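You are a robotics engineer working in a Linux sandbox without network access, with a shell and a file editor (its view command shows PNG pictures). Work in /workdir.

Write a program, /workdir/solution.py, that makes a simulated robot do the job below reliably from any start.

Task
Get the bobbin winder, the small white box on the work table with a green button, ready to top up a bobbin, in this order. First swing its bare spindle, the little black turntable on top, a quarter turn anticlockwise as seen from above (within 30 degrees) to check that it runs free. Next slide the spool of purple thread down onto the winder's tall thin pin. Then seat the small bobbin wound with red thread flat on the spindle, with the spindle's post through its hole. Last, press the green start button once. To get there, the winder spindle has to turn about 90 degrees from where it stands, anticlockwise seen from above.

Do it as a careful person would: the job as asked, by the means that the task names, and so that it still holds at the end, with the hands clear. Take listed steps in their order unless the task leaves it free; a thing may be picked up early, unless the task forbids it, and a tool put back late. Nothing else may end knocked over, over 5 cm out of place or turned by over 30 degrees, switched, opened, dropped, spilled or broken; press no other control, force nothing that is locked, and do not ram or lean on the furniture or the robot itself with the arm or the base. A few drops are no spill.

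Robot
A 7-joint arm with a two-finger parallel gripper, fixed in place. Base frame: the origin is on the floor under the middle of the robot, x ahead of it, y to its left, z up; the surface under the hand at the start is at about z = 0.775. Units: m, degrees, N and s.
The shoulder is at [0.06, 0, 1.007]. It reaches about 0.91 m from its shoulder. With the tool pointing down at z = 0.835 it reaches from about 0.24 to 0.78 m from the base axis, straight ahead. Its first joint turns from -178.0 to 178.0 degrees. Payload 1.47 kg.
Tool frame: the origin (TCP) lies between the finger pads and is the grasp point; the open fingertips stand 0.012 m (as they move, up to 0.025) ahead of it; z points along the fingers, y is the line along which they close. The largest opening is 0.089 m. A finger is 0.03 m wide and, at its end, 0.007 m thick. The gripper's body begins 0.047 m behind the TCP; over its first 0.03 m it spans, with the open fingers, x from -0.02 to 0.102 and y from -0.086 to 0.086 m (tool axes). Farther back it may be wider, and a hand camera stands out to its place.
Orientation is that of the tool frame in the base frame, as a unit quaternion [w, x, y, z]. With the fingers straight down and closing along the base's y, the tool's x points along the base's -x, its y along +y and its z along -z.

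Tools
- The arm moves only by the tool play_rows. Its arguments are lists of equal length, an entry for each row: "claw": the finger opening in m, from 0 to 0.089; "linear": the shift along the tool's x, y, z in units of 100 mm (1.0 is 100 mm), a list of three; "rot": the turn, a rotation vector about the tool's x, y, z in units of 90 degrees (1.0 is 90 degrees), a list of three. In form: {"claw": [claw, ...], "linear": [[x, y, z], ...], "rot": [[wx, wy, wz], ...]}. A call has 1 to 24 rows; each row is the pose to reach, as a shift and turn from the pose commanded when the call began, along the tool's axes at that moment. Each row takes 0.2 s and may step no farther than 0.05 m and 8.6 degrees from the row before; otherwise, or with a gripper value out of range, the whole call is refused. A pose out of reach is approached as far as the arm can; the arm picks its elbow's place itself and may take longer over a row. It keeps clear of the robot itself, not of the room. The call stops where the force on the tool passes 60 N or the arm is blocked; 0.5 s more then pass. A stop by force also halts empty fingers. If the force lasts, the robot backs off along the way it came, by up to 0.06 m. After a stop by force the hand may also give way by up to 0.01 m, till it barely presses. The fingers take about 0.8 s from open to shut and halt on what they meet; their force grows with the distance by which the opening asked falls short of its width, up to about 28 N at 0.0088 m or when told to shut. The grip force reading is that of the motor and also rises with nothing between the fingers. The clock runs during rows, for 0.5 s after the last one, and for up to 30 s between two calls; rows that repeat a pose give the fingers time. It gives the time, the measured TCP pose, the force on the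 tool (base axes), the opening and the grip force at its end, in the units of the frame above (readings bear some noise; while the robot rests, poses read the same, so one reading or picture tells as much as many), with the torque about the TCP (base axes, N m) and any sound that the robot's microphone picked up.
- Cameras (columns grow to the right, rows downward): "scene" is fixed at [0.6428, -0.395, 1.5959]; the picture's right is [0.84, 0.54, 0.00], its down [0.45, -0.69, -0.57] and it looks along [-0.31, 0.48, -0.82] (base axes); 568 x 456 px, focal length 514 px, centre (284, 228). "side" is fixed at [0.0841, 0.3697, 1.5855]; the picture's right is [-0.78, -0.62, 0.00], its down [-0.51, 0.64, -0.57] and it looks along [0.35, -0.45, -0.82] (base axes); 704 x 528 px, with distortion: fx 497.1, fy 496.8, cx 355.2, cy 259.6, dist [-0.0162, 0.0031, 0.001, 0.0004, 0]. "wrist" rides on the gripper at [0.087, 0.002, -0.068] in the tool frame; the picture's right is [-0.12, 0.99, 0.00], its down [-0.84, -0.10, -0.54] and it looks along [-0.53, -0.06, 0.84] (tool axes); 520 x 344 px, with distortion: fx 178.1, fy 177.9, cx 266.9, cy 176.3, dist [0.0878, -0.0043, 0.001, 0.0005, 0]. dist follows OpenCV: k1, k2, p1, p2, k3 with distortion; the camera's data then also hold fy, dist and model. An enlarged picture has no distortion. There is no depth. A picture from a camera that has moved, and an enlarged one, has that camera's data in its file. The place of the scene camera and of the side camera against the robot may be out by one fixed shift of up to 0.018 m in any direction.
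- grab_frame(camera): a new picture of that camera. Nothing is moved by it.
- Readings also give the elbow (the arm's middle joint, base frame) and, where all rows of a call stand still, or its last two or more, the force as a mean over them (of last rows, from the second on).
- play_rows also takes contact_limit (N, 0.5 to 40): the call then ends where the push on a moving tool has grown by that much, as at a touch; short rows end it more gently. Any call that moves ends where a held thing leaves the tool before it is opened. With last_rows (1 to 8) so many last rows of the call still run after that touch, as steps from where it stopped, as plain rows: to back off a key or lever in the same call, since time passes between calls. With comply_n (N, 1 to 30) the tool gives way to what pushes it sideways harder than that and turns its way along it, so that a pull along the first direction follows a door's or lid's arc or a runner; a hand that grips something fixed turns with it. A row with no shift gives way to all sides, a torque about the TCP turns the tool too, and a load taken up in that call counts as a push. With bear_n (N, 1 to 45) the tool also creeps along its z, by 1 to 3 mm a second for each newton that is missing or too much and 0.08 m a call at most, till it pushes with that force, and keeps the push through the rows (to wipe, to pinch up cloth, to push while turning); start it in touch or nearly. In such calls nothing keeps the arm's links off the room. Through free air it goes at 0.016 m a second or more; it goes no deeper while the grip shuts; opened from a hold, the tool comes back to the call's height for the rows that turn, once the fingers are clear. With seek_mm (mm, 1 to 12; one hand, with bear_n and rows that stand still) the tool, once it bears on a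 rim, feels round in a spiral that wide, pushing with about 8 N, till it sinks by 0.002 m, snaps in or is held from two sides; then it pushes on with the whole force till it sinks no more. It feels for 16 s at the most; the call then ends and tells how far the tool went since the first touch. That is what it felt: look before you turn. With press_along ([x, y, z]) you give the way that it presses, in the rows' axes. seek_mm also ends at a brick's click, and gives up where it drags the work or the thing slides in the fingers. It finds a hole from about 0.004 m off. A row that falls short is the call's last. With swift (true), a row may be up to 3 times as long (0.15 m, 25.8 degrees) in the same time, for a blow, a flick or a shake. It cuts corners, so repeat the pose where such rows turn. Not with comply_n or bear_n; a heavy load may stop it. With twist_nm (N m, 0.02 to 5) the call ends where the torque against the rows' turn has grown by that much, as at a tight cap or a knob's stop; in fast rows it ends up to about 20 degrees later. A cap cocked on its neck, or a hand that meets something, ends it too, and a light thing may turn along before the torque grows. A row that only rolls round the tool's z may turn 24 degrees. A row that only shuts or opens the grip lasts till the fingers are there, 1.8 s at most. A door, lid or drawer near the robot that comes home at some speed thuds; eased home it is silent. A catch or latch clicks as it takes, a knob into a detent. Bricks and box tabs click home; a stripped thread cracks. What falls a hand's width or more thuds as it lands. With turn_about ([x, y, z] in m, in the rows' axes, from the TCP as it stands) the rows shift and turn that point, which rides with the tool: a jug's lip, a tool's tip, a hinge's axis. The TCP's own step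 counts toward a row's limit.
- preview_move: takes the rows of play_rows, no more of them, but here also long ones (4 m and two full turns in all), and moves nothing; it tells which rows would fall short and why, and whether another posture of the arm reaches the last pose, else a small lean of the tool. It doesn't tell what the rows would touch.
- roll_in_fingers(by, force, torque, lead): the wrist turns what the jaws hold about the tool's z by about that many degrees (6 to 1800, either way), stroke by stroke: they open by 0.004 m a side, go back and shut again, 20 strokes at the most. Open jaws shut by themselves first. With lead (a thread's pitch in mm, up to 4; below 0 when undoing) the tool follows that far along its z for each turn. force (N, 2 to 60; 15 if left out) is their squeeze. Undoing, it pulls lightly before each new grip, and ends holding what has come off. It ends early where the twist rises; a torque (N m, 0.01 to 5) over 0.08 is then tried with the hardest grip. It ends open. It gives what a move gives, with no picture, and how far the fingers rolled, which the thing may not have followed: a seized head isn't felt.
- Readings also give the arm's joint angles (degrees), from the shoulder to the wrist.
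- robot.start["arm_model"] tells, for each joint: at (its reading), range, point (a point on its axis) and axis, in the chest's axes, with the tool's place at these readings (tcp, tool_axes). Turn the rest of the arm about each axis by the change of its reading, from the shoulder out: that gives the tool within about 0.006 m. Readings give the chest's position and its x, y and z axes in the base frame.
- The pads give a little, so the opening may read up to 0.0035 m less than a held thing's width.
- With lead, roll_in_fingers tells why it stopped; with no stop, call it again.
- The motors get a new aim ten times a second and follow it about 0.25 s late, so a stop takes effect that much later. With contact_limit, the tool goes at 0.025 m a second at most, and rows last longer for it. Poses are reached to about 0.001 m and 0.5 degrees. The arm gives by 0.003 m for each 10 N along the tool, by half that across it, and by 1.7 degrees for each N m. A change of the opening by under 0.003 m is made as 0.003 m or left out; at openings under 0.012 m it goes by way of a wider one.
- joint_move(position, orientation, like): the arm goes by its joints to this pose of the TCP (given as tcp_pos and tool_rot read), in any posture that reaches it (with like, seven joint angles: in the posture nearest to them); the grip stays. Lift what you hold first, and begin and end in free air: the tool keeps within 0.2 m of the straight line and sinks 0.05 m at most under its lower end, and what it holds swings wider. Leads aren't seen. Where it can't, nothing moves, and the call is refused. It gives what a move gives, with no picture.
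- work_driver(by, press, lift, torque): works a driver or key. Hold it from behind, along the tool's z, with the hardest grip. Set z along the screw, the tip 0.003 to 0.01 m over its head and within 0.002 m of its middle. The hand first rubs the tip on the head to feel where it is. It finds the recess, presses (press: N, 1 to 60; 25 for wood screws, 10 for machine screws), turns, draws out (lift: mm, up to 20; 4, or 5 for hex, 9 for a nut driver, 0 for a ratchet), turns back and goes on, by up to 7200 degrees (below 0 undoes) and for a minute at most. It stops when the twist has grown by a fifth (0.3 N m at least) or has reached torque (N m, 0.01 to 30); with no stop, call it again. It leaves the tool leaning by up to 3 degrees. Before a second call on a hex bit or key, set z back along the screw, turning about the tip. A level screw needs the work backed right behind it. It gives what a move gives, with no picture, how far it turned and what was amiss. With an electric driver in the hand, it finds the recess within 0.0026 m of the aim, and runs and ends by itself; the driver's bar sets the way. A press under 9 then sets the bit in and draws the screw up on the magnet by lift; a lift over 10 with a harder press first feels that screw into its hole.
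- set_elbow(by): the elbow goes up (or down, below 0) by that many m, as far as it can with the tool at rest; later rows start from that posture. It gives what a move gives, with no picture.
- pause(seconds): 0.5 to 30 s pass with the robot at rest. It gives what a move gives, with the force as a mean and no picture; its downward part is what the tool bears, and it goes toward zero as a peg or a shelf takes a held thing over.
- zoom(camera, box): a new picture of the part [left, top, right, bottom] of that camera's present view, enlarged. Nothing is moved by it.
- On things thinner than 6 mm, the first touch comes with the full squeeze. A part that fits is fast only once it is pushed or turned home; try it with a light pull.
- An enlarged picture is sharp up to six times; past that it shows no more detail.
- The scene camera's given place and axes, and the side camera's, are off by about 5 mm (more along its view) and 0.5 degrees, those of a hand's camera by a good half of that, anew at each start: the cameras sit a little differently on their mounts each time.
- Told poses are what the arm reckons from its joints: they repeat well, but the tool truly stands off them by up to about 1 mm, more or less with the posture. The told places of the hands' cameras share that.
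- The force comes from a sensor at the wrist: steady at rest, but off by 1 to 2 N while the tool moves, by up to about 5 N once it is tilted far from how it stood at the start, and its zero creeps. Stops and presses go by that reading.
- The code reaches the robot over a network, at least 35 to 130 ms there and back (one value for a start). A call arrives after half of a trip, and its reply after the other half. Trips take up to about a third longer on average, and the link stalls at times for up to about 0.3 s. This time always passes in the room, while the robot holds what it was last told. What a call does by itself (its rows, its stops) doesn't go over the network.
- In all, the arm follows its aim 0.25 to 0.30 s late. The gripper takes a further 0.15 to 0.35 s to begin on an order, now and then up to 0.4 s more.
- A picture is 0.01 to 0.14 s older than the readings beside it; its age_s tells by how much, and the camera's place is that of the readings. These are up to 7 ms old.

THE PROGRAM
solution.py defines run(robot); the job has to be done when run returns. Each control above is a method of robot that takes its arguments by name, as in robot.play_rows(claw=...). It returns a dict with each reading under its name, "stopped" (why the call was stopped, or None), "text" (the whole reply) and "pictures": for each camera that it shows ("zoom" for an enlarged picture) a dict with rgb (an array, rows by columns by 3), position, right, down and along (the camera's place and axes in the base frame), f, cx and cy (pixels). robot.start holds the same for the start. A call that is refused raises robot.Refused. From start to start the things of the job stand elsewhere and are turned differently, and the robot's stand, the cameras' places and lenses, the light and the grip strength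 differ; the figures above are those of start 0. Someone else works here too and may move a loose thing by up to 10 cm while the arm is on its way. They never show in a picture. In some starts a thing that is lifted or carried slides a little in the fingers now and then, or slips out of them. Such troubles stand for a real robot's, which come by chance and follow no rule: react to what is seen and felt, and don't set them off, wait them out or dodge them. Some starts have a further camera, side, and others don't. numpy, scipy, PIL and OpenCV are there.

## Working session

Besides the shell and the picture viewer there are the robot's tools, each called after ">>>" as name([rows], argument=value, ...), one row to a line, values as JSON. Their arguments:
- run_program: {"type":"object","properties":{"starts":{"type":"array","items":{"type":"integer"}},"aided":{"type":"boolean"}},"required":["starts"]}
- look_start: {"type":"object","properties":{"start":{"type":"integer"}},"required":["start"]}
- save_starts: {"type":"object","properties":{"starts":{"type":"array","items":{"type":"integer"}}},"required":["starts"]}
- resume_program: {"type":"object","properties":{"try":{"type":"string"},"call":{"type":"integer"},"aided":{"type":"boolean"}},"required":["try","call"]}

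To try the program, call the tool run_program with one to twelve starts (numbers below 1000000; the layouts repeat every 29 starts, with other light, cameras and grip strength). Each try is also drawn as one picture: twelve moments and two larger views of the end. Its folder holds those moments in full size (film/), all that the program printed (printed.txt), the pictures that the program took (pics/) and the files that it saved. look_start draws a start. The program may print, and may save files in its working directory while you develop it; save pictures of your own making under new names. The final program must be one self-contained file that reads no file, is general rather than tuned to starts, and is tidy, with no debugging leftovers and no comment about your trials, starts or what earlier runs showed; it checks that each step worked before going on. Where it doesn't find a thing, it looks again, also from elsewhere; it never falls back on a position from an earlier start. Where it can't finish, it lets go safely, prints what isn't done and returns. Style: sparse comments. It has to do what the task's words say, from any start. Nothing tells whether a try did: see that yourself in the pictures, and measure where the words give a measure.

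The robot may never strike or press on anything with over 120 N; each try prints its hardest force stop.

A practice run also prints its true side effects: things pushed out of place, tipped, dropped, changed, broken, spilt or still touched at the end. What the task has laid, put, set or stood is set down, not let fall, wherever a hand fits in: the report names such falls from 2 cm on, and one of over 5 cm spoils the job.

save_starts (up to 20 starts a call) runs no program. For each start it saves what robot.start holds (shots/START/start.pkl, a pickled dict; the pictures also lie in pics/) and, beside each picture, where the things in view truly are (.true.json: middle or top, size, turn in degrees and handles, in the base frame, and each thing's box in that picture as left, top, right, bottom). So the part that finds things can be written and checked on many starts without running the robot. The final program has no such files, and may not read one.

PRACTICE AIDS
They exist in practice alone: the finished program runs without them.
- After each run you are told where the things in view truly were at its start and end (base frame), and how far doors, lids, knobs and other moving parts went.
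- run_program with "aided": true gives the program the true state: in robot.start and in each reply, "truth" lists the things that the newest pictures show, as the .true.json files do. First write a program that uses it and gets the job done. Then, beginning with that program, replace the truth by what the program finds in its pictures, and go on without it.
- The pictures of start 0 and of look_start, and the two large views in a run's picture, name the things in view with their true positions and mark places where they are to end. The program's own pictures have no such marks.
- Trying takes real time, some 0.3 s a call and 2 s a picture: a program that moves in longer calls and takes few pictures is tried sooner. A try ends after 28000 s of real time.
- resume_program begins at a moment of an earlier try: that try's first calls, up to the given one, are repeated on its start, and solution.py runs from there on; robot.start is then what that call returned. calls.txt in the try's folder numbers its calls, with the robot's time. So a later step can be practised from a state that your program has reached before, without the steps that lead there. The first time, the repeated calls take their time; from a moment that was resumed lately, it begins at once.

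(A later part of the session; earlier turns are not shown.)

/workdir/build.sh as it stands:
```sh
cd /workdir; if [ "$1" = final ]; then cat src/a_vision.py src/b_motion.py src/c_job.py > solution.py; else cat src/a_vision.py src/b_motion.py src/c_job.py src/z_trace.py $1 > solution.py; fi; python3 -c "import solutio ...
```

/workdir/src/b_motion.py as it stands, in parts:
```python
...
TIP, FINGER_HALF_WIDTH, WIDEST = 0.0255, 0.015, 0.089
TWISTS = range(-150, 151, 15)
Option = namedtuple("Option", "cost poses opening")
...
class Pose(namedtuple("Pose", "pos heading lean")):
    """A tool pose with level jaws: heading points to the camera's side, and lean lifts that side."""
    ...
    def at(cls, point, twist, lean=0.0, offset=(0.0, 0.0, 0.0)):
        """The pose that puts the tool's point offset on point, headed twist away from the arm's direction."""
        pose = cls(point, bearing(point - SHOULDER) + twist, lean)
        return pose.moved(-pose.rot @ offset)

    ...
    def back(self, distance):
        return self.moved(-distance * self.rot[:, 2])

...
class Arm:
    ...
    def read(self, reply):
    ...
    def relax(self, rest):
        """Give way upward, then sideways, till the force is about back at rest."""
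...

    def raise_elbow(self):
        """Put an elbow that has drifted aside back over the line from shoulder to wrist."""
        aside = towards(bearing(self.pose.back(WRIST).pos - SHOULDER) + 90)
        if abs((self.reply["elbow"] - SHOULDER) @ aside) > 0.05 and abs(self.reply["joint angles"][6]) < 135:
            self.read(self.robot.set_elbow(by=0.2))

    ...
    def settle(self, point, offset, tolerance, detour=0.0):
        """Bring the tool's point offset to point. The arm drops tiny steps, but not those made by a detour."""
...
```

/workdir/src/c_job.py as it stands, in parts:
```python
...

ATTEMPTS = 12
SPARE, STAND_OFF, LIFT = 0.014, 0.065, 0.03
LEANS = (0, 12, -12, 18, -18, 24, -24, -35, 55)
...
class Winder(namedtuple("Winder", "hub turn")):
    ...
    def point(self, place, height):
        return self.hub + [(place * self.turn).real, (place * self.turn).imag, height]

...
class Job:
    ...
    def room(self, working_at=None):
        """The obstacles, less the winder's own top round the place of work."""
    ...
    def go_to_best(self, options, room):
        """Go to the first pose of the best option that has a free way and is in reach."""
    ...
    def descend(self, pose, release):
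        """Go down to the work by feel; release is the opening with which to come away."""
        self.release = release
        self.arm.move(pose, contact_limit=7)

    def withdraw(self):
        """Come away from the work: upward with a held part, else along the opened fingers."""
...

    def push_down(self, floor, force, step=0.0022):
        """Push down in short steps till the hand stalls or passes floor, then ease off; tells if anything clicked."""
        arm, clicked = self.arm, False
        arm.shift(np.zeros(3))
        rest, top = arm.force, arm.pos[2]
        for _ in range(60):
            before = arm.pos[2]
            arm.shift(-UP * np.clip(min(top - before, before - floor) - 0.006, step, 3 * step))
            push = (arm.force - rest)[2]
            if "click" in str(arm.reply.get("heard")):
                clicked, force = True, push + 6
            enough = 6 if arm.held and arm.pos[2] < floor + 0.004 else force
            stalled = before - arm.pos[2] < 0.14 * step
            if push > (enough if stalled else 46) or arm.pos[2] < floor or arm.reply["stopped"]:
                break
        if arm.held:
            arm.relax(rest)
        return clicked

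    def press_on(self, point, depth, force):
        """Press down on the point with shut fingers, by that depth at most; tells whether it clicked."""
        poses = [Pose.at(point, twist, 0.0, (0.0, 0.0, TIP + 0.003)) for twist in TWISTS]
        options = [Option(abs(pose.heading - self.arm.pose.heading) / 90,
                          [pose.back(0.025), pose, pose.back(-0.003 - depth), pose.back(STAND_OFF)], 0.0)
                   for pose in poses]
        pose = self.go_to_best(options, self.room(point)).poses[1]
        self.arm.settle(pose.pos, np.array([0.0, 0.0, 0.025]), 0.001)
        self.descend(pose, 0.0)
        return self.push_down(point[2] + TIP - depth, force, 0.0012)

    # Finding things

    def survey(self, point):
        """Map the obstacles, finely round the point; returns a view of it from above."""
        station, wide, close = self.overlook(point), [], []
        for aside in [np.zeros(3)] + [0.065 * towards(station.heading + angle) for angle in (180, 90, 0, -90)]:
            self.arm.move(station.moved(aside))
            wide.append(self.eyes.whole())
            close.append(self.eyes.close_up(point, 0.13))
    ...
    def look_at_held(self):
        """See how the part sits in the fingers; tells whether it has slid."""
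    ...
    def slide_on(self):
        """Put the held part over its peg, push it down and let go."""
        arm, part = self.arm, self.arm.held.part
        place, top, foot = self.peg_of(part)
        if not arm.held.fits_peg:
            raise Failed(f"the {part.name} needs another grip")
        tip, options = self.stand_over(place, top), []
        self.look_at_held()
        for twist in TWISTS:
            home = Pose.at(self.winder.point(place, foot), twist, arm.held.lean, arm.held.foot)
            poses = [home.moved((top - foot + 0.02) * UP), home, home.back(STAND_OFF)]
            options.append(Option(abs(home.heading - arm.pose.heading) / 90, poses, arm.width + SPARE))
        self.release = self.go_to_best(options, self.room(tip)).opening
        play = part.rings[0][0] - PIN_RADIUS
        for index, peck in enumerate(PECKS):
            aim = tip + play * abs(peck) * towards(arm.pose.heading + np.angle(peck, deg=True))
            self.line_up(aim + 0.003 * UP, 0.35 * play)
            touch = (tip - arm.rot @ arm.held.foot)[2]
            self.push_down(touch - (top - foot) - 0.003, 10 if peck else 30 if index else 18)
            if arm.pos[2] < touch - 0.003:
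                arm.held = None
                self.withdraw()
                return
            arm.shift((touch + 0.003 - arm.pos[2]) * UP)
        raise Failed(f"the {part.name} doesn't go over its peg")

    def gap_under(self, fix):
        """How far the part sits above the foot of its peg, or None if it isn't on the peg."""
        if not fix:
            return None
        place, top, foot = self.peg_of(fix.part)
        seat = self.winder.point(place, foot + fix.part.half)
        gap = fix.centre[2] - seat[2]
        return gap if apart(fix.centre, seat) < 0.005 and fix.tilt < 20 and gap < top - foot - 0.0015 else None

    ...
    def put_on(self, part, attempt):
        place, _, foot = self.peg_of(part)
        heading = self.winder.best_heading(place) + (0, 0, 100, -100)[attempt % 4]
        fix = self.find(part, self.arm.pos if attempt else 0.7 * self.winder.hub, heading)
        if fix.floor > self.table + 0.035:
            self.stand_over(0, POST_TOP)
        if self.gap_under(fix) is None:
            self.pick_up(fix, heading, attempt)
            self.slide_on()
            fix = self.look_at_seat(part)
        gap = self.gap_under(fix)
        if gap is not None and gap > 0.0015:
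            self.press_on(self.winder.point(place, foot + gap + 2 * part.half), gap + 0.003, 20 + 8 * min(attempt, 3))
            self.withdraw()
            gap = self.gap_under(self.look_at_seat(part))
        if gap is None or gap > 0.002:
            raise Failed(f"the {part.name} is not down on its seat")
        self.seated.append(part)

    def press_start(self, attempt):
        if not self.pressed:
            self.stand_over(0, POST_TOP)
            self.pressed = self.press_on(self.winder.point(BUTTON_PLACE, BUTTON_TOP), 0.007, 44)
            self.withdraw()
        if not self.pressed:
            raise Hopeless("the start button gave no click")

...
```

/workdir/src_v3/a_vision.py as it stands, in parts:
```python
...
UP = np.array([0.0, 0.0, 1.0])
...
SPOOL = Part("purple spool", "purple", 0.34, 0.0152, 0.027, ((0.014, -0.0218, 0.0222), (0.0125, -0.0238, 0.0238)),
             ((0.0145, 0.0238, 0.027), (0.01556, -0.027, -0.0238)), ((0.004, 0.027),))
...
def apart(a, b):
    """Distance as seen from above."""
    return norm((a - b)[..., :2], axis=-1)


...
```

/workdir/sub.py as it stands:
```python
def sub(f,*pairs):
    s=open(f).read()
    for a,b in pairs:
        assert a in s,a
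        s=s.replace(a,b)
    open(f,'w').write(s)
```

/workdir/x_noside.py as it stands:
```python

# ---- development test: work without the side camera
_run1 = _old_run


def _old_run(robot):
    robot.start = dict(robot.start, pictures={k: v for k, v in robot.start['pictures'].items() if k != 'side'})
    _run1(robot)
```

```bash
cd /workdir && grep -n "put_on" runs/022_start69/trace.txt | head; awk '/> put_on red/{f=1} f' runs/022_start69/trace.txt | awk '/> slide_on/{g=1} g' | cut -c1-170 | head -150
```

```text
63:  76 > put_on purple 0
135: 150 > put_on red 0
556: 481 > put_on red 1
840: 706 > put_on red 2
936: 794 > put_on red 3
1298:1099 > put_on red 4
1414:1216 > put_on red 5
1748:1449 > put_on red 6
1793:1519 > put_on red 7
1901:1669 > put_on red 8
 192  > slide_on 
 192   > stand_over 0 0.011
 194    - go_to_best list84 = Opt(0.02 Pose([554.3 439.3 882.6] h-78 l0.0) w40) clear 2.95 j[ 35  44  11  69  -9  68 124] t315.6 
 195     - locate #72 green [560.2 413.7 789.6] 0.05 = Fix(green [565.7 387.9 790.3] tilt 0.0 m0.81 #72)  
 195     - locate #72 dark [565.7 388.1 789.6] 0.05248 [[   0.    0. 1000.]] = Fix(dark [553.7 440.1 784.6] tilt 0.0 m0.90 #72 err[-0.3  0.1 -1.4])  
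 195    - see_winder #72 [560.2 413.7 789.6] 0.05 = True [553.93, 439.06, 786.58] 0.9971 43.97 pin -0.0002-0.0956j 
 195   < stand_over  = [553.9 439.1 797.6]  
 196    - locate #73 red [552.4 449.4 861.8] 0.008 = Fix(red [552.2 449.8 862.1] tilt 0.3 m0.76 #73 err[ 0.2  0.8 -0.9])  
 196   - look_at_held  = False Held([-9.88, 0.0, 21.1] -0.1) 
 198   - go_to_best list21 = Opt(0.00 Pose([555.9 429.3 844.6] h-78 l-0.1) w34) clear 1.26 j[ 34  44  11  74  -8  63 124] t318.9 
 198   > line_up [553.9 439.1 800.6] 0.0001925
 203    - settle [553.9 439.1 800.6] [-9.9  0.  27. ] 0.0001925 = None [-0.03, -0.2, -0.11] 
 204     - locate #74 red [554.  439.3 806.6] 0.008 = Fix(red [553.7 439.4 806.9] tilt 0.6 m0.77 #74 err[-0.3  0.4 -0.1])  
 204    - look_at_held  = False Held([-9.98, 0.0, 20.94] -0.2) 
 204   > push_down 0.8104 18
 205    . 0.0 [556.  429.6 827.7] [-0.3 -0.5 -0.5] 0.0203 
 206    . -2.2 [555.8 429.4 825.6] [-0.2 -0.3 -0.5] 0.0203 
 207    . -2.2 [555.6 429.4 823.2] [-0.2 -0.3 -0.7] 0.0203 
 208    . -2.2 [555.6 429.4 823.2] [-1.6 -1.6  2.4] 0.0203 
 209    . -2.2 [555.6 429.4 823.2] [-2.9 -2.8  5.3] 0.0203 
 210    ~ spindle 90.2 -136.0 bobbin 45.0 [0.06, 0.09, 0.03]
 210    . -2.2 [555.9 429.7 822.9] [-3.8 -3.6  7.7] 0.0203 
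 211    . -2.2 [556.3 430.  822.7] [-4.7 -4.3 10.2] 0.0203 
 212    ~ spindle 90.1 -136.0 bobbin 45.0 [0.06, 0.1, 0.05]
 212    . -2.2 [556.5 430.1 822.4] [-5.  -4.5 12.7] 0.0203 
 213    ~ spindle 90.6 -136.0 bobbin 45.0 [0.08, 0.14, 0.06]
 213    . -2.2 [556.6 430.3 821.9] [-6.  -5.6 15.3] 0.0203 
 214    ~ spindle 90.7 -136.0 bobbin 45.0 [0.09, 0.18, 0.08]
 214    . -2.2 [556.6 430.3 821.8] [-7.4 -7.1 18.2] 0.0203 
 215    . 5.6 [556.6 430.4 821.8] [-4.  -3.9 11.3] 0.0203 
 216    ~ spindle 90.6 -136.0 bobbin 45.0 [0.09, 0.01, 0.0]
 216    . 3.5 [556.6 430.4 821.8] [-1.3 -1.3  5.6] 0.0203 
 217    . 1.8 [556.6 430.5 821.8] [0.2 0.  2.7] 0.0203 
 218    ~ spindle 90.5 -136.0 bobbin 45.0 [0.12, -0.09, -0.03]
 218    . 1.2 [556.5 430.5 821.8] [1.5 1.3 1.9] 0.0203 
 219    . 1.2 [556.5 430.5 821.8] [2.4 2.1 0.5] 0.0203 
 220    ~ spindle 90.6 -136.0 bobbin 45.0 [0.15, -0.08, -0.03]
 220    . -1.5 [556.6 430.5 821.8] [1.  1.9 1.3] 0.0203 
 221    ~ spindle 90.5 -136.0 bobbin 45.0 [0.09, -0.01, -0.01]
 221    . -1.5 [556.6 430.5 821.8] [0.1 0.3 2.1] 0.0203 
 222    . 1.2 [556.6 430.5 821.8] [0.5 0.5 0.3] 0.0203 
 222   < push_down  = False  
 223   ~ spindle 90.6 -136.0 bobbin 45.0 [-0.02, -0.05, -0.02]
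 223   > line_up [554.  438.5 800.6] 0.0001925
 224     ~ spindle 90.0 -135.0 bobbin 45.0 [0.05, -0.04, -0.02]
 225     ~ spindle 90.1 -135.0 bobbin 45.0 [0.09, -0.04, 0.0]
 226     ~ spindle 89.9 -135.0 bobbin 45.0 [0.09, 0.03, 0.0]
 227     ~ spindle 90.1 -135.0 bobbin 45.0 [0.1, 0.03, 0.01]
 228     ~ spindle 89.7 -135.0 bobbin 45.0 [0.0, -0.06, -0.02]
 229     ~ spindle 90.2 -135.0 bobbin 45.0 [0.1, -0.02, -0.01]
 230     ~ spindle 90.4 -136.0 bobbin 45.0 [0.07, 0.03, 0.01]
 231     ~ spindle 89.8 -135.0 bobbin 45.0 [0.09, -0.03, 0.01]
 232     ~ spindle 89.7 -135.0 bobbin 45.0 [0.03, -0.02, -0.01]
 233     ~ spindle 90.1 -135.0 bobbin 45.0 [0.04, -0.04, -0.01]
 235     ~ spindle 90.0 -135.0 bobbin 45.0 [0.09, 0.01, 0.0]
 235    - settle [554.  438.5 800.6] [-10.    0.   26.8] 0.0001925 = None [0.17, -0.1, -0.1] 
 236     - locate #75 red [553.9 438.6 806.6] 0.008 = Fix(red [553.9 438.9 807. ] tilt 0.4 m0.76 #75 err[-0.1  0.9 -0. ])  
 236    - look_at_held  = False Held([-10.1, 0.0, 20.74] -0.3) 
 236   > push_down 0.8102 10
 237    . 0.0 [555.9 428.7 827.5] [-2.   1.5 -2.8] 0.0203 
 238    ~ spindle 90.3 -136.0 bobbin 45.0 [0.07, 0.0, 0.0]
 238    . -2.2 [556.1 429.7 826.2] [-2.4  1.8 -2.4] 0.0203 
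 239    ~ spindle 90.0 -136.0 bobbin 45.0 [0.08, -0.02, 0.02]
 239    . -2.2 [555.3 429.8 824. ] [-2.6  2.1 -2.2] 0.0203 
 240    ~ spindle 90.1 -136.0 bobbin 45.0 [0.13, 0.0, 0.0]
 240    . -2.2 [555.  430.4 822.2] [-2.8  2.4 -2.1] 0.0203 
 241    ~ spindle 90.2 -136.0 bobbin 45.0 [0.12, 0.09, 0.03]
 241    . -2.2 [555.1 430.4 822.2] [-5.   1.3  0.7] 0.0203 
 242    . -2.2 [555.1 430.4 822.2] [-5.8 -0.2  4.5] 0.0203 
 243    . -2.2 [555.1 430.3 822.1] [-7.1 -1.5  7.3] 0.0203 
 244    . 3.1 [555.1 430.4 822.1] [-5.   0.6  3. ] 0.0203 
 245    ~ spindle 90.1 -136.0 bobbin 45.0 [0.15, 0.03, 0.01]
 245    . 1.7 [555.1 430.4 822.2] [-3.6  1.9  0.2] 0.0203 
 246    . 1.2 [555.1 430.4 822.2] [-2.9  2.6 -1.3] 0.0203 
 247    . -1.5 [555.1 430.4 822.2] [-3.   2.6 -1.3] 0.0203 
 248    . -1.5 [555.1 430.3 822.2] [-2.9  2.6 -1.4] 0.0203 
 249    ~ spindle 90.0 -136.0 bobbin 45.0 [0.09, 0.05, 0.0]
 249    . -1.5 [555.2 430.4 822.2] [-3.5  1.3 -0.8] 0.0203 
 250    . 1.2 [555.2 430.4 822.2] [-2.9  1.9 -2.2] 0.0203 
 251    . -1.5 [555.2 430.4 822.2] [-2.9  1.8 -2.1] 0.0203 
 251   < push_down  = False  
 252   ~ spindle 89.8 -136.0 bobbin 45.0 [0.04, -0.07, 0.0]
 252   > line_up [553.8 439.6 800.6] 0.0001925
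 253     ~ spindle 89.8 -135.0 bobbin 45.0 [0.02, -0.08, -0.01]
 253    - settle [553.8 439.6 800.6] [-10.1   0.   26.6] 0.0001925 = None [0.13, 0.08, 0.74] 
 254     - locate #76 red [553.7 439.6 805.7] 0.008 = Fix(red [553.9 439.4 805.8] tilt 0.4 m0.77 #76 err[-0.1  0.4 -0.2])  
 254    - look_at_held  = False Held([-10.01, 0.0, 20.71] -0.2) 
 254   > push_down 0.8102 10
 255    . 0.0 [555.7 429.1 826.9] [ 0.3 -0.5 -4.4] 0.0203 
 256    ~ spindle 89.9 -136.0 bobbin 45.0 [0.07, 0.01, 0.0]
 256    . -2.2 [555.2 429.9 825.3] [-0.9  0.8 -3.5] 0.0203 
 257    ~ spindle 89.8 -136.0 bobbin 45.0 [0.11, -0.04, 0.0]
 257    . -2.2 [554.9 430.5 823.2] [-2.4  1.8 -2.8] 0.0203 
 258    ~ spindle 90.0 -136.0 bobbin 45.0 [0.13, 0.01, 0.01]
 258    . -2.2 [554.9 430.8 822.5] [-2.6  1.7 -1.6] 0.0203 
 259    ~ spindle 90.1 -136.0 bobbin 45.0 [0.11, 0.06, 0.04]
 259    . -2.2 [555.  430.8 822.5] [-4.8 -0.7  2.5] 0.0203 
 260    . -2.2 [555.  430.8 822.5] [-6.2 -2.1  5.5] 0.0203 
 261    . -2.2 [555.1 430.8 822.5] [-7.6 -3.4  8.4] 0.0203 
 262    . 3.8 [555.1 430.8 822.5] [-5.6 -1.4  4.1] 0.0203 
 263    ~ spindle 90.0 -136.0 bobbin 45.0 [0.08, 0.05, 0.02]
 263    . 2.5 [555.1 430.8 822.5] [-3.5  0.7 -0.2] 0.0203 
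 264    . 1.2 [555.1 430.8 822.5] [-2.8  1.4 -1.7] 0.0203 
 265    . 1.2 [555.2 430.7 822.9] [-2.3  1.7 -2.7] 0.0203 
 266    ~ spindle 89.6 -135.0 bobbin 45.0 [0.11, 0.02, 0.01]
 266    . -1.5 [554.9 430.2 822.8] [-1.7  1.3 -3. ] 0.0203 
 267    ~ spindle 89.7 -136.0 bobbin 45.0 [0.12, -0.01, 0.0]
 267    . -1.5 [555.1 430.5 822.6] [-0.7  0.6 -3.1] 0.0203 
 268    . -1.5 [555.1 430.5 822.6] [-0.2  0.1 -3.1] 0.0203 
 268   < push_down  = False  
 269   > line_up [554.5 439.2 800.6] 0.0001925
 270     ~ spindle 89.9 -136.0 bobbin 45.0 [0.12, -0.08, -0.01]
 271     ~ spindle 89.7 -136.0 bobbin 45.0 [0.06, 0.03, 0.01]
 272     ~ spindle 90.0 -136.0 bobbin 45.0 [0.06, -0.04, 0.01]
 273     ~ spindle 89.8 -136.0 bobbin 45.0 [0.1, -0.01, 0.01]
 275     ~ spindle 89.9 -136.0 bobbin 45.0 [0.05, -0.04, -0.01]
 276     ~ spindle 90.1 -136.0 bobbin 45.0 [0.04, -0.06, -0.01]
 277     ~ spindle 89.8 -136.0 bobbin 45.0 [0.11, -0.02, 0.0]
 279     ~ spindle 89.4 -135.0 bobbin 45.0 [0.08, -0.03, 0.0]
 280     ~ spindle 89.8 -136.0 bobbin 45.0 [0.08, -0.02, 0.0]
 281     ~ spindle 89.9 -136.0 bobbin 45.0 [0.06, 0.03, 0.02]
 281    - settle [554.5 439.2 800.6] [-10.    0.   26.6] 0.0001925 = None [-0.12, -0.14, -0.32] 
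 282     - locate #77 red [554.6 439.3 806.8] 0.008 = Fix(red [554.4 439.6 806.6] tilt 0.3 m0.76 #77 err[-0.6  0.6 -0.4])  
 282    - look_at_held  = False Held([-10.14, 0.0, 20.79] -0.2) 
 282   > push_down 0.8103 10
 283    . 0.0 [556.6 429.4 827.4] [-1.5  1.2 -3.3] 0.0203 
 284    ~ spindle 89.6 -136.0 bobbin 45.0 [0.12, -0.01, 0.01]
 284    . -2.2 [555.6 429.6 825.4] [-2.1  1.7 -2.7] 0.0203 
 285    ~ spindle 90.0 -136.0 bobbin 45.0 [0.13, -0.04, 0.01]
 285    . -2.2 [555.6 430.4 823.4] [-2.8  2.  -2.3] 0.0203 
 286    ~ spindle 90.1 -136.0 bobbin 45.0 [0.14, 0.01, 0.03]
 286    . -2.2 [555.6 430.9 822.8] [-3.7  0.9  0. ] 0.0203 
 287    . -2.2 [555.6 430.8 822.7] [-4.2  0.9  2. ] 0.0203 
 288    . -2.2 [555.6 430.8 822.7] [-6.2 -1.1  6. ] 0.0203 
 289    . -2.2 [555.7 430.8 822.7] [-7.5 -2.4  8.9] 0.0203 
 290    . 3.7 [555.7 430.9 822.7] [-4.9  0.2  3.5] 0.0203 
 291    . 2.0 [555.7 430.9 822.7] [-3.5  1.6  0.5] 0.0203 
 292    ~ spindle 90.0 -136.0 bobbin 45.0 [0.18, -0.05, 0.01]
 292    . 1.2 [555.7 430.9 822.7] [-2.8  2.2 -0.9] 0.0203 
 293    ~ spindle 89.8 -136.0 bobbin 45.0 [0.17, -0.03, 0.0]
 293    . 1.2 [555.5 430.5 822.7] [-2.7  2.1 -2. ] 0.0203 
 294    ~ spindle 89.7 -136.0 bobbin 45.0 [0.14, -0.02, 0.01]
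 294    . -1.5 [555.6 430.5 822.7] [-2.8  1.3 -1.8] 0.0203 
 295    . -1.5 [555.6 430.5 822.7] [-2.9  1.2 -1.7] 0.0203 
 296    . -1.5 [555.6 430.5 822.7] [-2.9  1.3 -1.8] 0.0203 
 297    . -1.5 [555.6 430.5 822.7] [-2.8  1.3 -1.8] 0.0203 
 297   < push_down  = False  
 298   ~ spindle 89.4 -136.0 bobbin 45.0 [0.04, -0.04, -0.01]
 298   > line_up [553.4 439.  800.6] 0.0001925
 300     ~ spindle 89.2 -135.0 bobbin 45.0 [0.1, 0.0, 0.01]
```

```bash
cd /workdir && cat sub.py; for r in 022_start58 022_start60 022_start65 022_start70 022_start71 017_start7 017_start0; do echo $r; awk '/> press_start/{f=1} f' runs/$r/trace.txt | grep " \. \|click" | awk '{$1="";print}' | sed 's/\[ */[/g' | cut -c1-90 | awk '{printf "%s %s | ", $5, $8} /click/{printf "CLICK "} END{print ""}' | tr -d ']'; done
```

```text
def sub(f,*pairs):
    s=open(f).read()
    for a,b in pairs:
        assert a in s,a
        s=s.replace(a,b)
    open(f,'w').write(s)
022_start58
891. -1. | 891. -1. | 827. -1. | 825.9 0.1 | 823.8 0.1 | 823. -0.8 | 822.7 1.4 | 821.9 3.1 | 821.4 3.8 | [0.6164, [-1.2, | CLICK 820.5 4.8 | CLICK 820. -0.7 | 819.5 7.2 | 819.5 9.6 | 819.4 11.5 | 1208.3 0.2 | 
022_start60
885.7 0.1 | 885.7 0.1 | 821.7 0.5 | 820.6 0.4 | 819. -0.3 | 817.9 0.4 | 816.8 0.4 | 815.8 1.1 | 814.8 1.5 | [0.463, [-0.6, | CLICK 813.3 2.1 | CLICK 813.3 2.9 | 813.3 5.8 | 813.2 7.4 | 813.2 8.9 | 1204. -0.1 | 
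022_start65
880.3 0.3 | 880.3 0.5 | 816.3 0.4 | 815.4 -0. | 814.1 0.4 | 813.2 0.4 | 811.8 1.4 | [0.6334, [-0.7, | CLICK 810.6 2.2 | CLICK 809.5 3. | 809.1 3.8 | 809.1 6.2 | 809. 0.4 | 809. 0.5 | 1194.4 0. | 
022_start70
881.5 0.2 | 881.4 0.2 | 817. -0.5 | 816. -0.5 | 815. -0.5 | 813.6 0.4 | 812.4 1.3 | 812. -0.8 | 810.9 3.1 | [0.5153, [-0.2, | CLICK 810.3 3.6 | CLICK 809.3 4.6 | 809.3 6.2 | 809.3 7.7 | 809.2 9.2 | 809.2 10.8 | 1197.9 0.2 | 
022_start71
894.5 -0.1 | 894.5 -0.1 | 830.2 -0.1 | 828.4 -0.2 | 827.3 -0.1 | 826.2 -0.1 | 825.6 0.5 | 824.9 2.5 | 824.4 3. | 824. -1.4 | [0.5689, [-1.4, | CLICK 823.3 5. | CLICK 822.8 5.6 | 822.6 7.4 | 822.6 9.1 | 822.5 10.5 | 822.5 12. | 1206.5 0. | 
017_start7
880.7 -0.3 | 880.7 -0.3 | 816.9 -0.1 | 815.8 -0.3 | 814.8 -0.2 | 812.9 -0.1 | 812.3 0.5 | 812.3 2.2 | 812. 0. | 811.7 6.8 | 811.6 7.4 | 811. 0.3 | 810.6 10.4 | [0.6332, [-6.6, | CLICK 810.1 12. | CLICK 810. 0.5 | 1195.7 0. | 
017_start0
892. -0.4 | 891.9 -0.4 | 827.1 -0.3 | 825.5 -0.3 | 824.8 -0.3 | 823.6 -0.1 | 822.2 1.2 | 821.6 1.9 | [0.6179, [-1.2, | CLICK 821. -0.1 | CLICK 819.9 3.5 | 819.6 5.4 | 819.5 7.4 | 1205.2 -0.6 | 
```

```bash
cd /workdir && cat > /tmp/e.py <<'EOF'
from sub import sub
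s=open('src/c_job.py').read()
a=s.index('    def push_down('); b=s.index('    # Finding things')
s=s[:a]+'''    def push_down(self, floor, force, step=0.0022):
        """Push down with that force, or harder while the hand keeps sinking, then ease off; tells if it clicked."""
        arm, clicked = self.arm, False
        arm.shift(np.zeros(3))
        rest, aim, top, mark, limit = arm.force, arm.pos, arm.pos[2], arm.pos[2], force
        for _ in range(70):
            push, height = arm.force - rest, arm.pos[2]
            if "click" in str(arm.reply.get("heard")):
                clicked, limit = True, push[2] + 6
            elif height < mark - 0.0004 and not clicked:
                mark, limit = height, max(push[2] + 8, force if height > floor + 0.004 else 0)
            if push[2] > min(limit, HARDEST_PUSH) or height < floor or arm.reply["stopped"]:
                break
            giving_way = 0.00025 * push * [1, 1, 0] * (push[2] > 2.5)
            shift = giving_way - UP * np.clip(min(top - height, height - floor) - 0.006, step, 3 * step)
            arm.shift(shift)
            aim = aim + shift
        if not arm.reply["stopped"]:
            arm.shift(*(share * (arm.pos - aim) for share in (0.3, 0.6, 0.85)))
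        arm.relax(rest)
        return clicked

    def press_on(self, point, depth, opening, step):
        """Press down on the point with the fingertips, by that depth at most; tells whether it clicked."""
        poses = [Pose.at(point, twist, 0.0, (0.0, 0.0, TIP + 0.003)) for twist in TWISTS]
        options = [Option(abs(pose.heading - self.arm.pose.heading) / 90,
                          [pose.back(0.025), pose, pose.back(-0.003 - depth), pose.back(STAND_OFF)], opening)
                   for pose in poses]
        pose = self.go_to_best(options, self.room(point)).poses[1]
        self.arm.settle(pose.pos, np.array([0.0, 0.0, 0.025]), 0.001)
        self.descend(pose, opening)
        return self.push_down(point[2] + TIP - depth, HARDEST_PUSH, step)

'''+s[b:]
open('src/c_job.py','w').write(s)
sub('src/c_job.py',
('ATTEMPTS = 12\n','ATTEMPTS, HARDEST_PUSH = 12, 45\n'),
('''            touch = (tip - arm.rot @ arm.held.foot)[2]
            self.push_down(touch - (top - foot) - 0.003, 10 if peck else 30 if index else 18)
            if arm.pos[2] < touch - 0.003:
                arm.held = None
                self.withdraw()
                return
            arm.shift((touch + 0.003 - arm.pos[2]) * UP)
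''','''            rest, force = arm.force, (9 if part is SPOOL else 18) * (1.7 if index and not peck else 1)
            self.push_down(arm.pos[2] - (top - foot) - 0.006, force)
            self.look_at_held()
            if (arm.pos + arm.rot @ arm.held.foot)[2] < tip[2] - 0.003 or arm.is_held_fast(rest):
                arm.held = None
                self.withdraw()
                return
'''),
("apart(fix.centre, seat) < 0.005 and fix.tilt < 20 and gap < top - foot - 0.0015","apart(fix.centre, seat) < 0.007 and fix.tilt < 35 and gap < top - foot + 0.001"),
("gap + 0.003, 20 + 8 * min(attempt, 3))","gap + 0.003, 0.01, 0.0022)"),
("BUTTON_TOP), 0.007, 44)","BUTTON_TOP), 0.008, 0.0, 0.0012)"),
)
sub('src/b_motion.py',
('''    def raise_elbow(self):''','''    def is_held_fast(self, rest):
        """Try the held part with a light pull; a free one stays lifted."""
        self.shift(0.004 * UP)
        if (self.force - rest)[2] > -0.9:
            return False
        self.shift(-0.004 * UP)
        return True

    def raise_elbow(self):'''))
EOF
cp /tmp/e.py e_tmp.py; python3 e_tmp.py; bash build.sh x_noside.py
```

```text
1419 solution.py
```

>>> run_program(starts=[69,72,68,60,87,91], aided=true)

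```text
start 69: the program ran to its end; ended at 521 s after 339 calls; force stops 0; side effects: none; picture: runs/025_start69/film.png
truly, at the start (base frame, m): winder spindle middle [0.554, 0.439, 0.786], turned to -0.0 degrees (shut 0.0, open 360.0); thread spool middle [0.239, 0.576, 0.766], turned -174.0 degrees; winder spool pin top [0.62, 0.371, 0.784], turned -136.0 degrees; wound bobbin middle [0.399, 0.492, 0.745], turned 29.0 degrees; winder bobbin seat top [0.554, 0.439, 0.786], turned -136.0 degrees; winder start button middle [0.566, 0.388, 0.787], slid to -0.0 (shut 0.0, open 0.003); snap stud middle [0.164, 0.652, 0.745], turned -118.0 degrees; snap stud middle [0.194, 0.636, 0.745], turned -118.0 degrees; snap press lever middle [0.385, 0.571, 0.968], turned to -0.0 degrees (shut 0.0, open 50.0); stud dish middle [0.187, 0.659, 0.745], turned -118.0 degrees; snap stud middle [0.18, 0.681, 0.745], turned -118.0 degrees; thread spool middle [0.278, 0.603, 0.766], turned -107.0 degrees; snap stud middle [0.209, 0.666, 0.745], turned -118.0 degrees; card blank middle [0.115, 0.767, 0.739], turned -159.0 degrees; thread spool middle [0.307, 0.652, 0.766], turned -145.0 degrees; press ram middle [0.412, 0.573, 0.86], slid to -0.0 (shut 0.0, open 0.024)
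truly, at the end (base frame, m): winder spindle middle [0.555, 0.44, 0.786], turned to 87.7 degrees (shut 0.0, open 360.0); thread spool middle [0.62, 0.371, 0.811], turned 167.0 degrees; winder spool pin top [0.62, 0.371, 0.784], turned -136.0 degrees; wound bobbin middle [0.555, 0.44, 0.792], turned 43.0 degrees; winder bobbin seat top [0.555, 0.44, 0.786], turned -136.0 degrees; winder start button middle [0.566, 0.389, 0.787], slid to -0.0 (shut 0.0, open 0.003); snap press lever middle [0.385, 0.571, 0.968], turned to -0.0 degrees (shut 0.0, open 50.0); lid middle [0.52, 0.11, 0.855], turned -137.0 degrees; bead jar middle [0.52, 0.11, 0.813], turned -137.0 degrees
truly, parts that move: winder spindle turns from 0 (shut) to 360 (open) degrees: -0 at the start, -0 to 90.4 on the way, 87.7 at the end; winder start button slides from 0 (shut) to 3 (open) mm: -0 at the start, -0 to 3 on the way, -0 at the end; snap press lever turns from 0 (shut) to 50 (open) degrees: -0 at the start, -0 to -0 on the way, -0 at the end; press ram slides from 0 (shut) to 24 (open) mm: -0 at the start, -0 to -0 on the way, -0 at the end; sewing machine foot lever turns from 0 (shut) to 55 (open) degrees: 0.8 at the start, 0.8 to 0.8 on the way, 0.8 at the end
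Trying to turn the spindle: the spindle is not between the fingers.
Trying to turn the spindle: the spindle is not between the fingers.
Trying to turn the spindle: the spindle is not between the fingers.
The winder is ready and started.
END calls 339 pictures 87

start 72: the program ran to its end; ended at 491 s after 307 calls; force stops 0; side effects: none; picture: runs/025_start72/film.png
truly, at the start (base frame, m): winder spindle middle [0.509, 0.504, 0.783], turned to -0.0 degrees (shut 0.0, open 360.0); thread spool middle [0.325, 0.213, 0.763], turned -141.0 degrees; winder spool pin top [0.581, 0.442, 0.781], turned -131.0 degrees; wound bobbin middle [0.042, 0.446, 0.742], turned -47.0 degrees; winder bobbin seat top [0.509, 0.504, 0.783], turned -131.0 degrees; winder start button middle [0.526, 0.455, 0.783], slid to -0.0 (shut 0.0, open 0.003); snap press lever middle [0.329, 0.62, 0.965], turned to -0.0 degrees (shut 0.0, open 50.0); press ram middle [0.355, 0.624, 0.857], slid to -0.0 (shut 0.0, open 0.024)
truly, at the end (base frame, m): winder spindle middle [0.506, 0.509, 0.783], turned to 137.1 degrees (shut 0.0, open 360.0); thread spool middle [0.579, 0.445, 0.808], turned -107.0 degrees; winder spool pin top [0.578, 0.446, 0.781], turned -131.0 degrees; wound bobbin middle [0.506, 0.509, 0.79], turned -17.0 degrees; winder bobbin seat top [0.506, 0.509, 0.783], turned -131.0 degrees; winder start button middle [0.522, 0.459, 0.783], slid to -0.0 (shut 0.0, open 0.003); snap press lever middle [0.329, 0.62, 0.965], turned to -0.0 degrees (shut 0.0, open 50.0); lid middle [0.514, 0.118, 0.852], turned -150.0 degrees
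truly, parts that move: winder spindle turns from 0 (shut) to 360 (open) degrees: -0 at the start, -0 to 137.1 on the way, 137.1 at the end; winder start button slides from 0 (shut) to 3 (open) mm: -0 at the start, -0 to 3 on the way, -0 at the end; snap press lever turns from 0 (shut) to 50 (open) degrees: -0 at the start, -0 to -0 on the way, -0 at the end; press ram slides from 0 (shut) to 24 (open) mm: -0 at the start, -0 to -0 on the way, -0 at the end
Trying to seat the bobbin: the red bobbin slipped out of the fingers.
The winder is ready and started.
END calls 307 pictures 91

start 68: the program ran to its end; ended at 549 s after 314 calls; force stops 0; side effects: none; picture: runs/025_start68/film.png
truly, at the start (base frame, m): winder spindle middle [0.631, -0.044, 0.783], turned to -0.0 degrees (shut 0.0, open 360.0); thread spool middle [0.525, 0.099, 0.763], turned -143.0 degrees; winder spool pin top [0.632, -0.139, 0.781], turned -179.0 degrees; wound bobbin middle [0.494, 0.19, 0.742], turned -43.0 degrees; winder bobbin seat top [0.631, -0.044, 0.783], turned -179.0 degrees; winder start button middle [0.605, -0.089, 0.783], slid to -0.0 (shut 0.0, open 0.003); lid middle [0.301, -0.322, 0.852], turned -161.0 degrees; bobbin winder plug middle [0.524, -0.3, 0.801], turned 91.0 degrees; bead jar middle [0.301, -0.322, 0.809], turned -161.0 degrees; thread spool middle [0.536, 0.02, 0.763], turned 39.0 degrees; bobbin winder middle [0.632, -0.089, 0.781], turned -179.0 degrees; snap press lever middle [0.599, 0.168, 0.965], turned to -0.0 degrees (shut 0.0, open 50.0); bobbin winder cord middle [0.648, -0.265, 0.777]; press ram middle [0.62, 0.151, 0.857], slid to -0.0 (shut 0.0, open 0.024); cream hoop middle [0.436, -0.46, 0.772], turned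 -29.0 degrees
truly, at the end (base frame, m): winder spindle middle [0.631, -0.044, 0.783], turned to 91.9 degrees (shut 0.0, open 360.0); thread spool middle [0.634, -0.139, 0.808], turned -119.0 degrees; winder spool pin top [0.632, -0.139, 0.781], turned -179.0 degrees; wound bobbin middle [0.632, -0.044, 0.789], turned 178.0 degrees; winder bobbin seat top [0.631, -0.044, 0.783], turned -179.0 degrees; winder start button middle [0.605, -0.089, 0.783], slid to -0.0 (shut 0.0, open 0.003); snap press lever middle [0.599, 0.168, 0.965], turned to -0.0 degrees (shut 0.0, open 50.0); press ram middle [0.62, 0.151, 0.857], slid to -0.0 (shut 0.0, open 0.024); thread spool middle [0.536, 0.02, 0.763], turned 39.0 degrees
truly, parts that move: winder spindle turns from 0 (shut) to 360 (open) degrees: -0 at the start, -0 to 91.9 on the way, 91.9 at the end; winder start button slides from 0 (shut) to 3 (open) mm: -0 at the start, -0 to 3 on the way, -0 at the end; snap press lever turns from 0 (shut) to 50 (open) degrees: -0 at the start, -0 to -0 on the way, -0 at the end; press ram slides from 0 (shut) to 24 (open) mm: -0 at the start, -0 to -0 on the way, -0 at the end; sewing machine foot lever turns from 0 (shut) to 55 (open) degrees: 0.8 at the start, 0.8 to 0.8 on the way, 0.8 at the end
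The winder is ready and started.
END calls 314 pictures 105

start 60: the program ran to its end; ended at 454 s after 302 calls; force stops 0; side effects: none; picture: runs/025_start60/film.png
truly, at the start (base frame, m): winder spindle middle [0.445, 0.548, 0.79], turned to -0.0 degrees (shut 0.0, open 360.0); thread spool middle [0.272, 0.56, 0.769], turned 126.0 degrees; winder spool pin top [0.519, 0.49, 0.787], turned -128.0 degrees; wound bobbin middle [0.272, 0.493, 0.748], turned 162.0 degrees; winder bobbin seat top [0.445, 0.548, 0.789], turned -128.0 degrees; winder start button middle [0.463, 0.499, 0.79], slid to -0.0 (shut 0.0, open 0.003); snap press lever middle [0.259, 0.656, 0.971], turned to -0.0 degrees (shut 0.0, open 50.0); lid middle [0.416, 0.141, 0.858], turned -141.0 degrees; thread spool middle [0.335, 0.514, 0.769], turned 90.0 degrees; press ram middle [0.285, 0.661, 0.864], slid to -0.0 (shut 0.0, open 0.024); bead jar middle [0.416, 0.141, 0.816], turned -141.0 degrees; bobbin winder middle [0.48, 0.521, 0.787], turned -128.0 degrees; bobbin winder plug middle [0.577, 0.304, 0.807], turned 142.0 degrees
truly, at the end (base frame, m): winder spindle middle [0.445, 0.548, 0.79], turned to 91.4 degrees (shut 0.0, open 360.0); thread spool middle [0.52, 0.489, 0.814], turned 138.0 degrees; winder spool pin top [0.519, 0.49, 0.787], turned -128.0 degrees; wound bobbin middle [0.445, 0.549, 0.795], turned -100.0 degrees; winder bobbin seat top [0.445, 0.548, 0.789], turned -128.0 degrees; winder start button middle [0.463, 0.499, 0.79], slid to -0.0 (shut 0.0, open 0.003); snap press lever middle [0.259, 0.656, 0.971], turned to -0.0 degrees (shut 0.0, open 50.0); lid middle [0.416, 0.141, 0.858], turned -141.0 degrees
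truly, parts that move: winder spindle turns from 0 (shut) to 360 (open) degrees: -0 at the start, -0 to 91.5 on the way, 91.4 at the end; winder start button slides from 0 (shut) to 3 (open) mm: -0 at the start, -0 to 3 on the way, -0 at the end; snap press lever turns from 0 (shut) to 50 (open) degrees: -0 at the start, -0 to -0 on the way, -0 at the end; press ram slides from 0 (shut) to 24 (open) mm: -0 at the start, -0 to -0 on the way, -0 at the end; sewing machine presser foot slides from 0 (shut) to 18 (open) mm: 0.3 at the start, 0.3 to 0.3 on the way, 0.3 at the end
The winder is ready and started.
END calls 302 pictures 123

start 87: the program ran to its end; ended at 435 s after 283 calls; force stops 0; side effects: none; picture: runs/025_start87/film.png
truly, at the start (base frame, m): winder spindle middle [0.643, -0.044, 0.795], turned to -0.0 degrees (shut 0.0, open 360.0); thread spool middle [0.323, 0.036, 0.775], turned 49.0 degrees; winder spool pin top [0.645, -0.139, 0.793], turned -179.0 degrees; wound bobbin middle [0.346, 0.232, 0.754], turned -96.0 degrees; winder bobbin seat top [0.643, -0.044, 0.795], turned -179.0 degrees; winder start button middle [0.617, -0.09, 0.796], slid to -0.0 (shut 0.0, open 0.003); snap press lever middle [0.608, 0.167, 0.977], turned to -0.0 degrees (shut 0.0, open 50.0); press ram middle [0.628, 0.151, 0.87], slid to -0.0 (shut 0.0, open 0.024); thread spool middle [0.546, 0.019, 0.775], turned 40.0 degrees; thread spool middle [0.551, 0.264, 0.775], turned -150.0 degrees; bobbin winder middle [0.644, -0.089, 0.793], turned -179.0 degrees; thread spool middle [0.606, 0.28, 0.775], turned 173.0 degrees; thread spool middle [0.661, 0.266, 0.775], turned 5.0 degrees; thread spool middle [0.716, 0.278, 0.775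], turned 161.0 degrees; snap stud middle [0.546, 0.362, 0.755], turned 163.0 degrees; snap stud middle [0.515, 0.371, 0.755], turned 163.0 degrees
truly, at the end (base frame, m): winder spindle middle [0.642, -0.044, 0.795], turned to 92.1 degrees (shut 0.0, open 360.0); thread spool middle [0.645, -0.139, 0.82], turned 48.0 degrees; winder spool pin top [0.645, -0.139, 0.793], turned -179.0 degrees; wound bobbin middle [0.642, -0.044, 0.801], turned -108.0 degrees; winder bobbin seat top [0.642, -0.044, 0.795], turned -179.0 degrees; winder start button middle [0.616, -0.09, 0.796], slid to -0.0 (shut 0.0, open 0.003); snap press lever middle [0.608, 0.167, 0.977], turned to -0.0 degrees (shut 0.0, open 50.0); lid middle [0.364, -0.312, 0.864], turned 135.0 degrees; press ram middle [0.628, 0.151, 0.87], slid to -0.0 (shut 0.0, open 0.024); thread spool middle [0.546, 0.019, 0.775], turned 40.0 degrees
truly, parts that move: winder spindle turns from 0 (shut) to 360 (open) degrees: -0 at the start, -0 to 92.1 on the way, 92.1 at the end; winder start button slides from 0 (shut) to 3 (open) mm: -0 at the start, -0 to 3 on the way, -0 at the end; snap press lever turns from 0 (shut) to 50 (open) degrees: -0 at the start, -0 to -0 on the way, -0 at the end; press ram slides from 0 (shut) to 24 (open) mm: -0 at the start, -0 to -0 on the way, -0 at the end
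The winder is ready and started.
END calls 283 pictures 92

start 91: the program ran to its end; ended at 426 s after 275 calls; force stops 0; side effects: none; picture: runs/025_start91/film.png
truly, at the start (base frame, m): winder spindle middle [0.638, -0.083, 0.789], turned to -0.0 degrees (shut 0.0, open 360.0); thread spool middle [0.327, 0.115, 0.768], turned -159.0 degrees; winder spool pin top [0.632, -0.178, 0.786], turned 177.0 degrees; wound bobbin middle [0.52, -0.072, 0.747], turned 64.0 degrees; winder bobbin seat top [0.638, -0.083, 0.788], turned 177.0 degrees; winder start button middle [0.608, -0.127, 0.789], slid to -0.0 (shut 0.0, open 0.003); snap press lever middle [0.62, 0.13, 0.97], turned to -0.0 degrees (shut 0.0, open 50.0); press ram middle [0.639, 0.112, 0.863], slid to -0.0 (shut 0.0, open 0.024); thread spool middle [0.571, 0.231, 0.768], turned -154.0 degrees; snap stud middle [0.538, 0.314, 0.747], turned -149.0 degrees; snap stud middle [0.52, 0.344, 0.747], turned -149.0 degrees; stud dish middle [0.544, 0.338, 0.747], turned -149.0 degrees; thread spool middle [0.627, 0.243, 0.768], turned 168.0 degrees; snap stud middle [0.569, 0.332, 0.747], turned -149.0 degrees; snap stud middle [0.55, 0.363, 0.747], turned -149.0 degrees; thread spool middle [0.681, 0.225, 0.768], turned 1.0 degrees
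truly, at the end (base frame, m): winder spindle middle [0.638, -0.083, 0.789], turned to 90.4 degrees (shut 0.0, open 360.0); thread spool middle [0.634, -0.178, 0.813], turned -153.0 degrees; winder spool pin top [0.632, -0.178, 0.786], turned 177.0 degrees; wound bobbin middle [0.638, -0.083, 0.794], turned 50.0 degrees; winder bobbin seat top [0.638, -0.083, 0.788], turned 177.0 degrees; winder start button middle [0.609, -0.127, 0.789], slid to -0.0 (shut 0.0, open 0.003); snap press lever middle [0.62, 0.13, 0.97], turned to -0.0 degrees (shut 0.0, open 50.0); lid middle [0.366, -0.302, 0.857], turned -133.0 degrees; press ram middle [0.639, 0.112, 0.863], slid to -0.0 (shut 0.0, open 0.024); thread spool middle [0.547, -0.013, 0.768], turned 35.0 degrees
truly, parts that move: winder spindle turns from 0 (shut) to 360 (open) degrees: -0 at the start, -0 to 90.4 on the way, 90.4 at the end; winder start button slides from 0 (shut) to 3 (open) mm: -0 at the start, -0 to 3 on the way, -0 at the end; snap press lever turns from 0 (shut) to 50 (open) degrees: -0 at the start, -0 to -0 on the way, -0 at the end; press ram slides from 0 (shut) to 24 (open) mm: -0 at the start, -0 to -0 on the way, -0 at the end; sewing machine foot lever turns from 0 (shut) to 55 (open) degrees: 0.8 at the start, 0.8 to 0.8 on the way, 0.8 at the end; sewing machine presser foot slides from 0 (shut) to 18 (open) mm: 0.3 at the start, 0.3 to 0.3 on the way, 0.3 at the end
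Trying to slide the spool onto the pin: the purple spool is no longer where it was.
The winder is ready and started.
END calls 275 pictures 85
```

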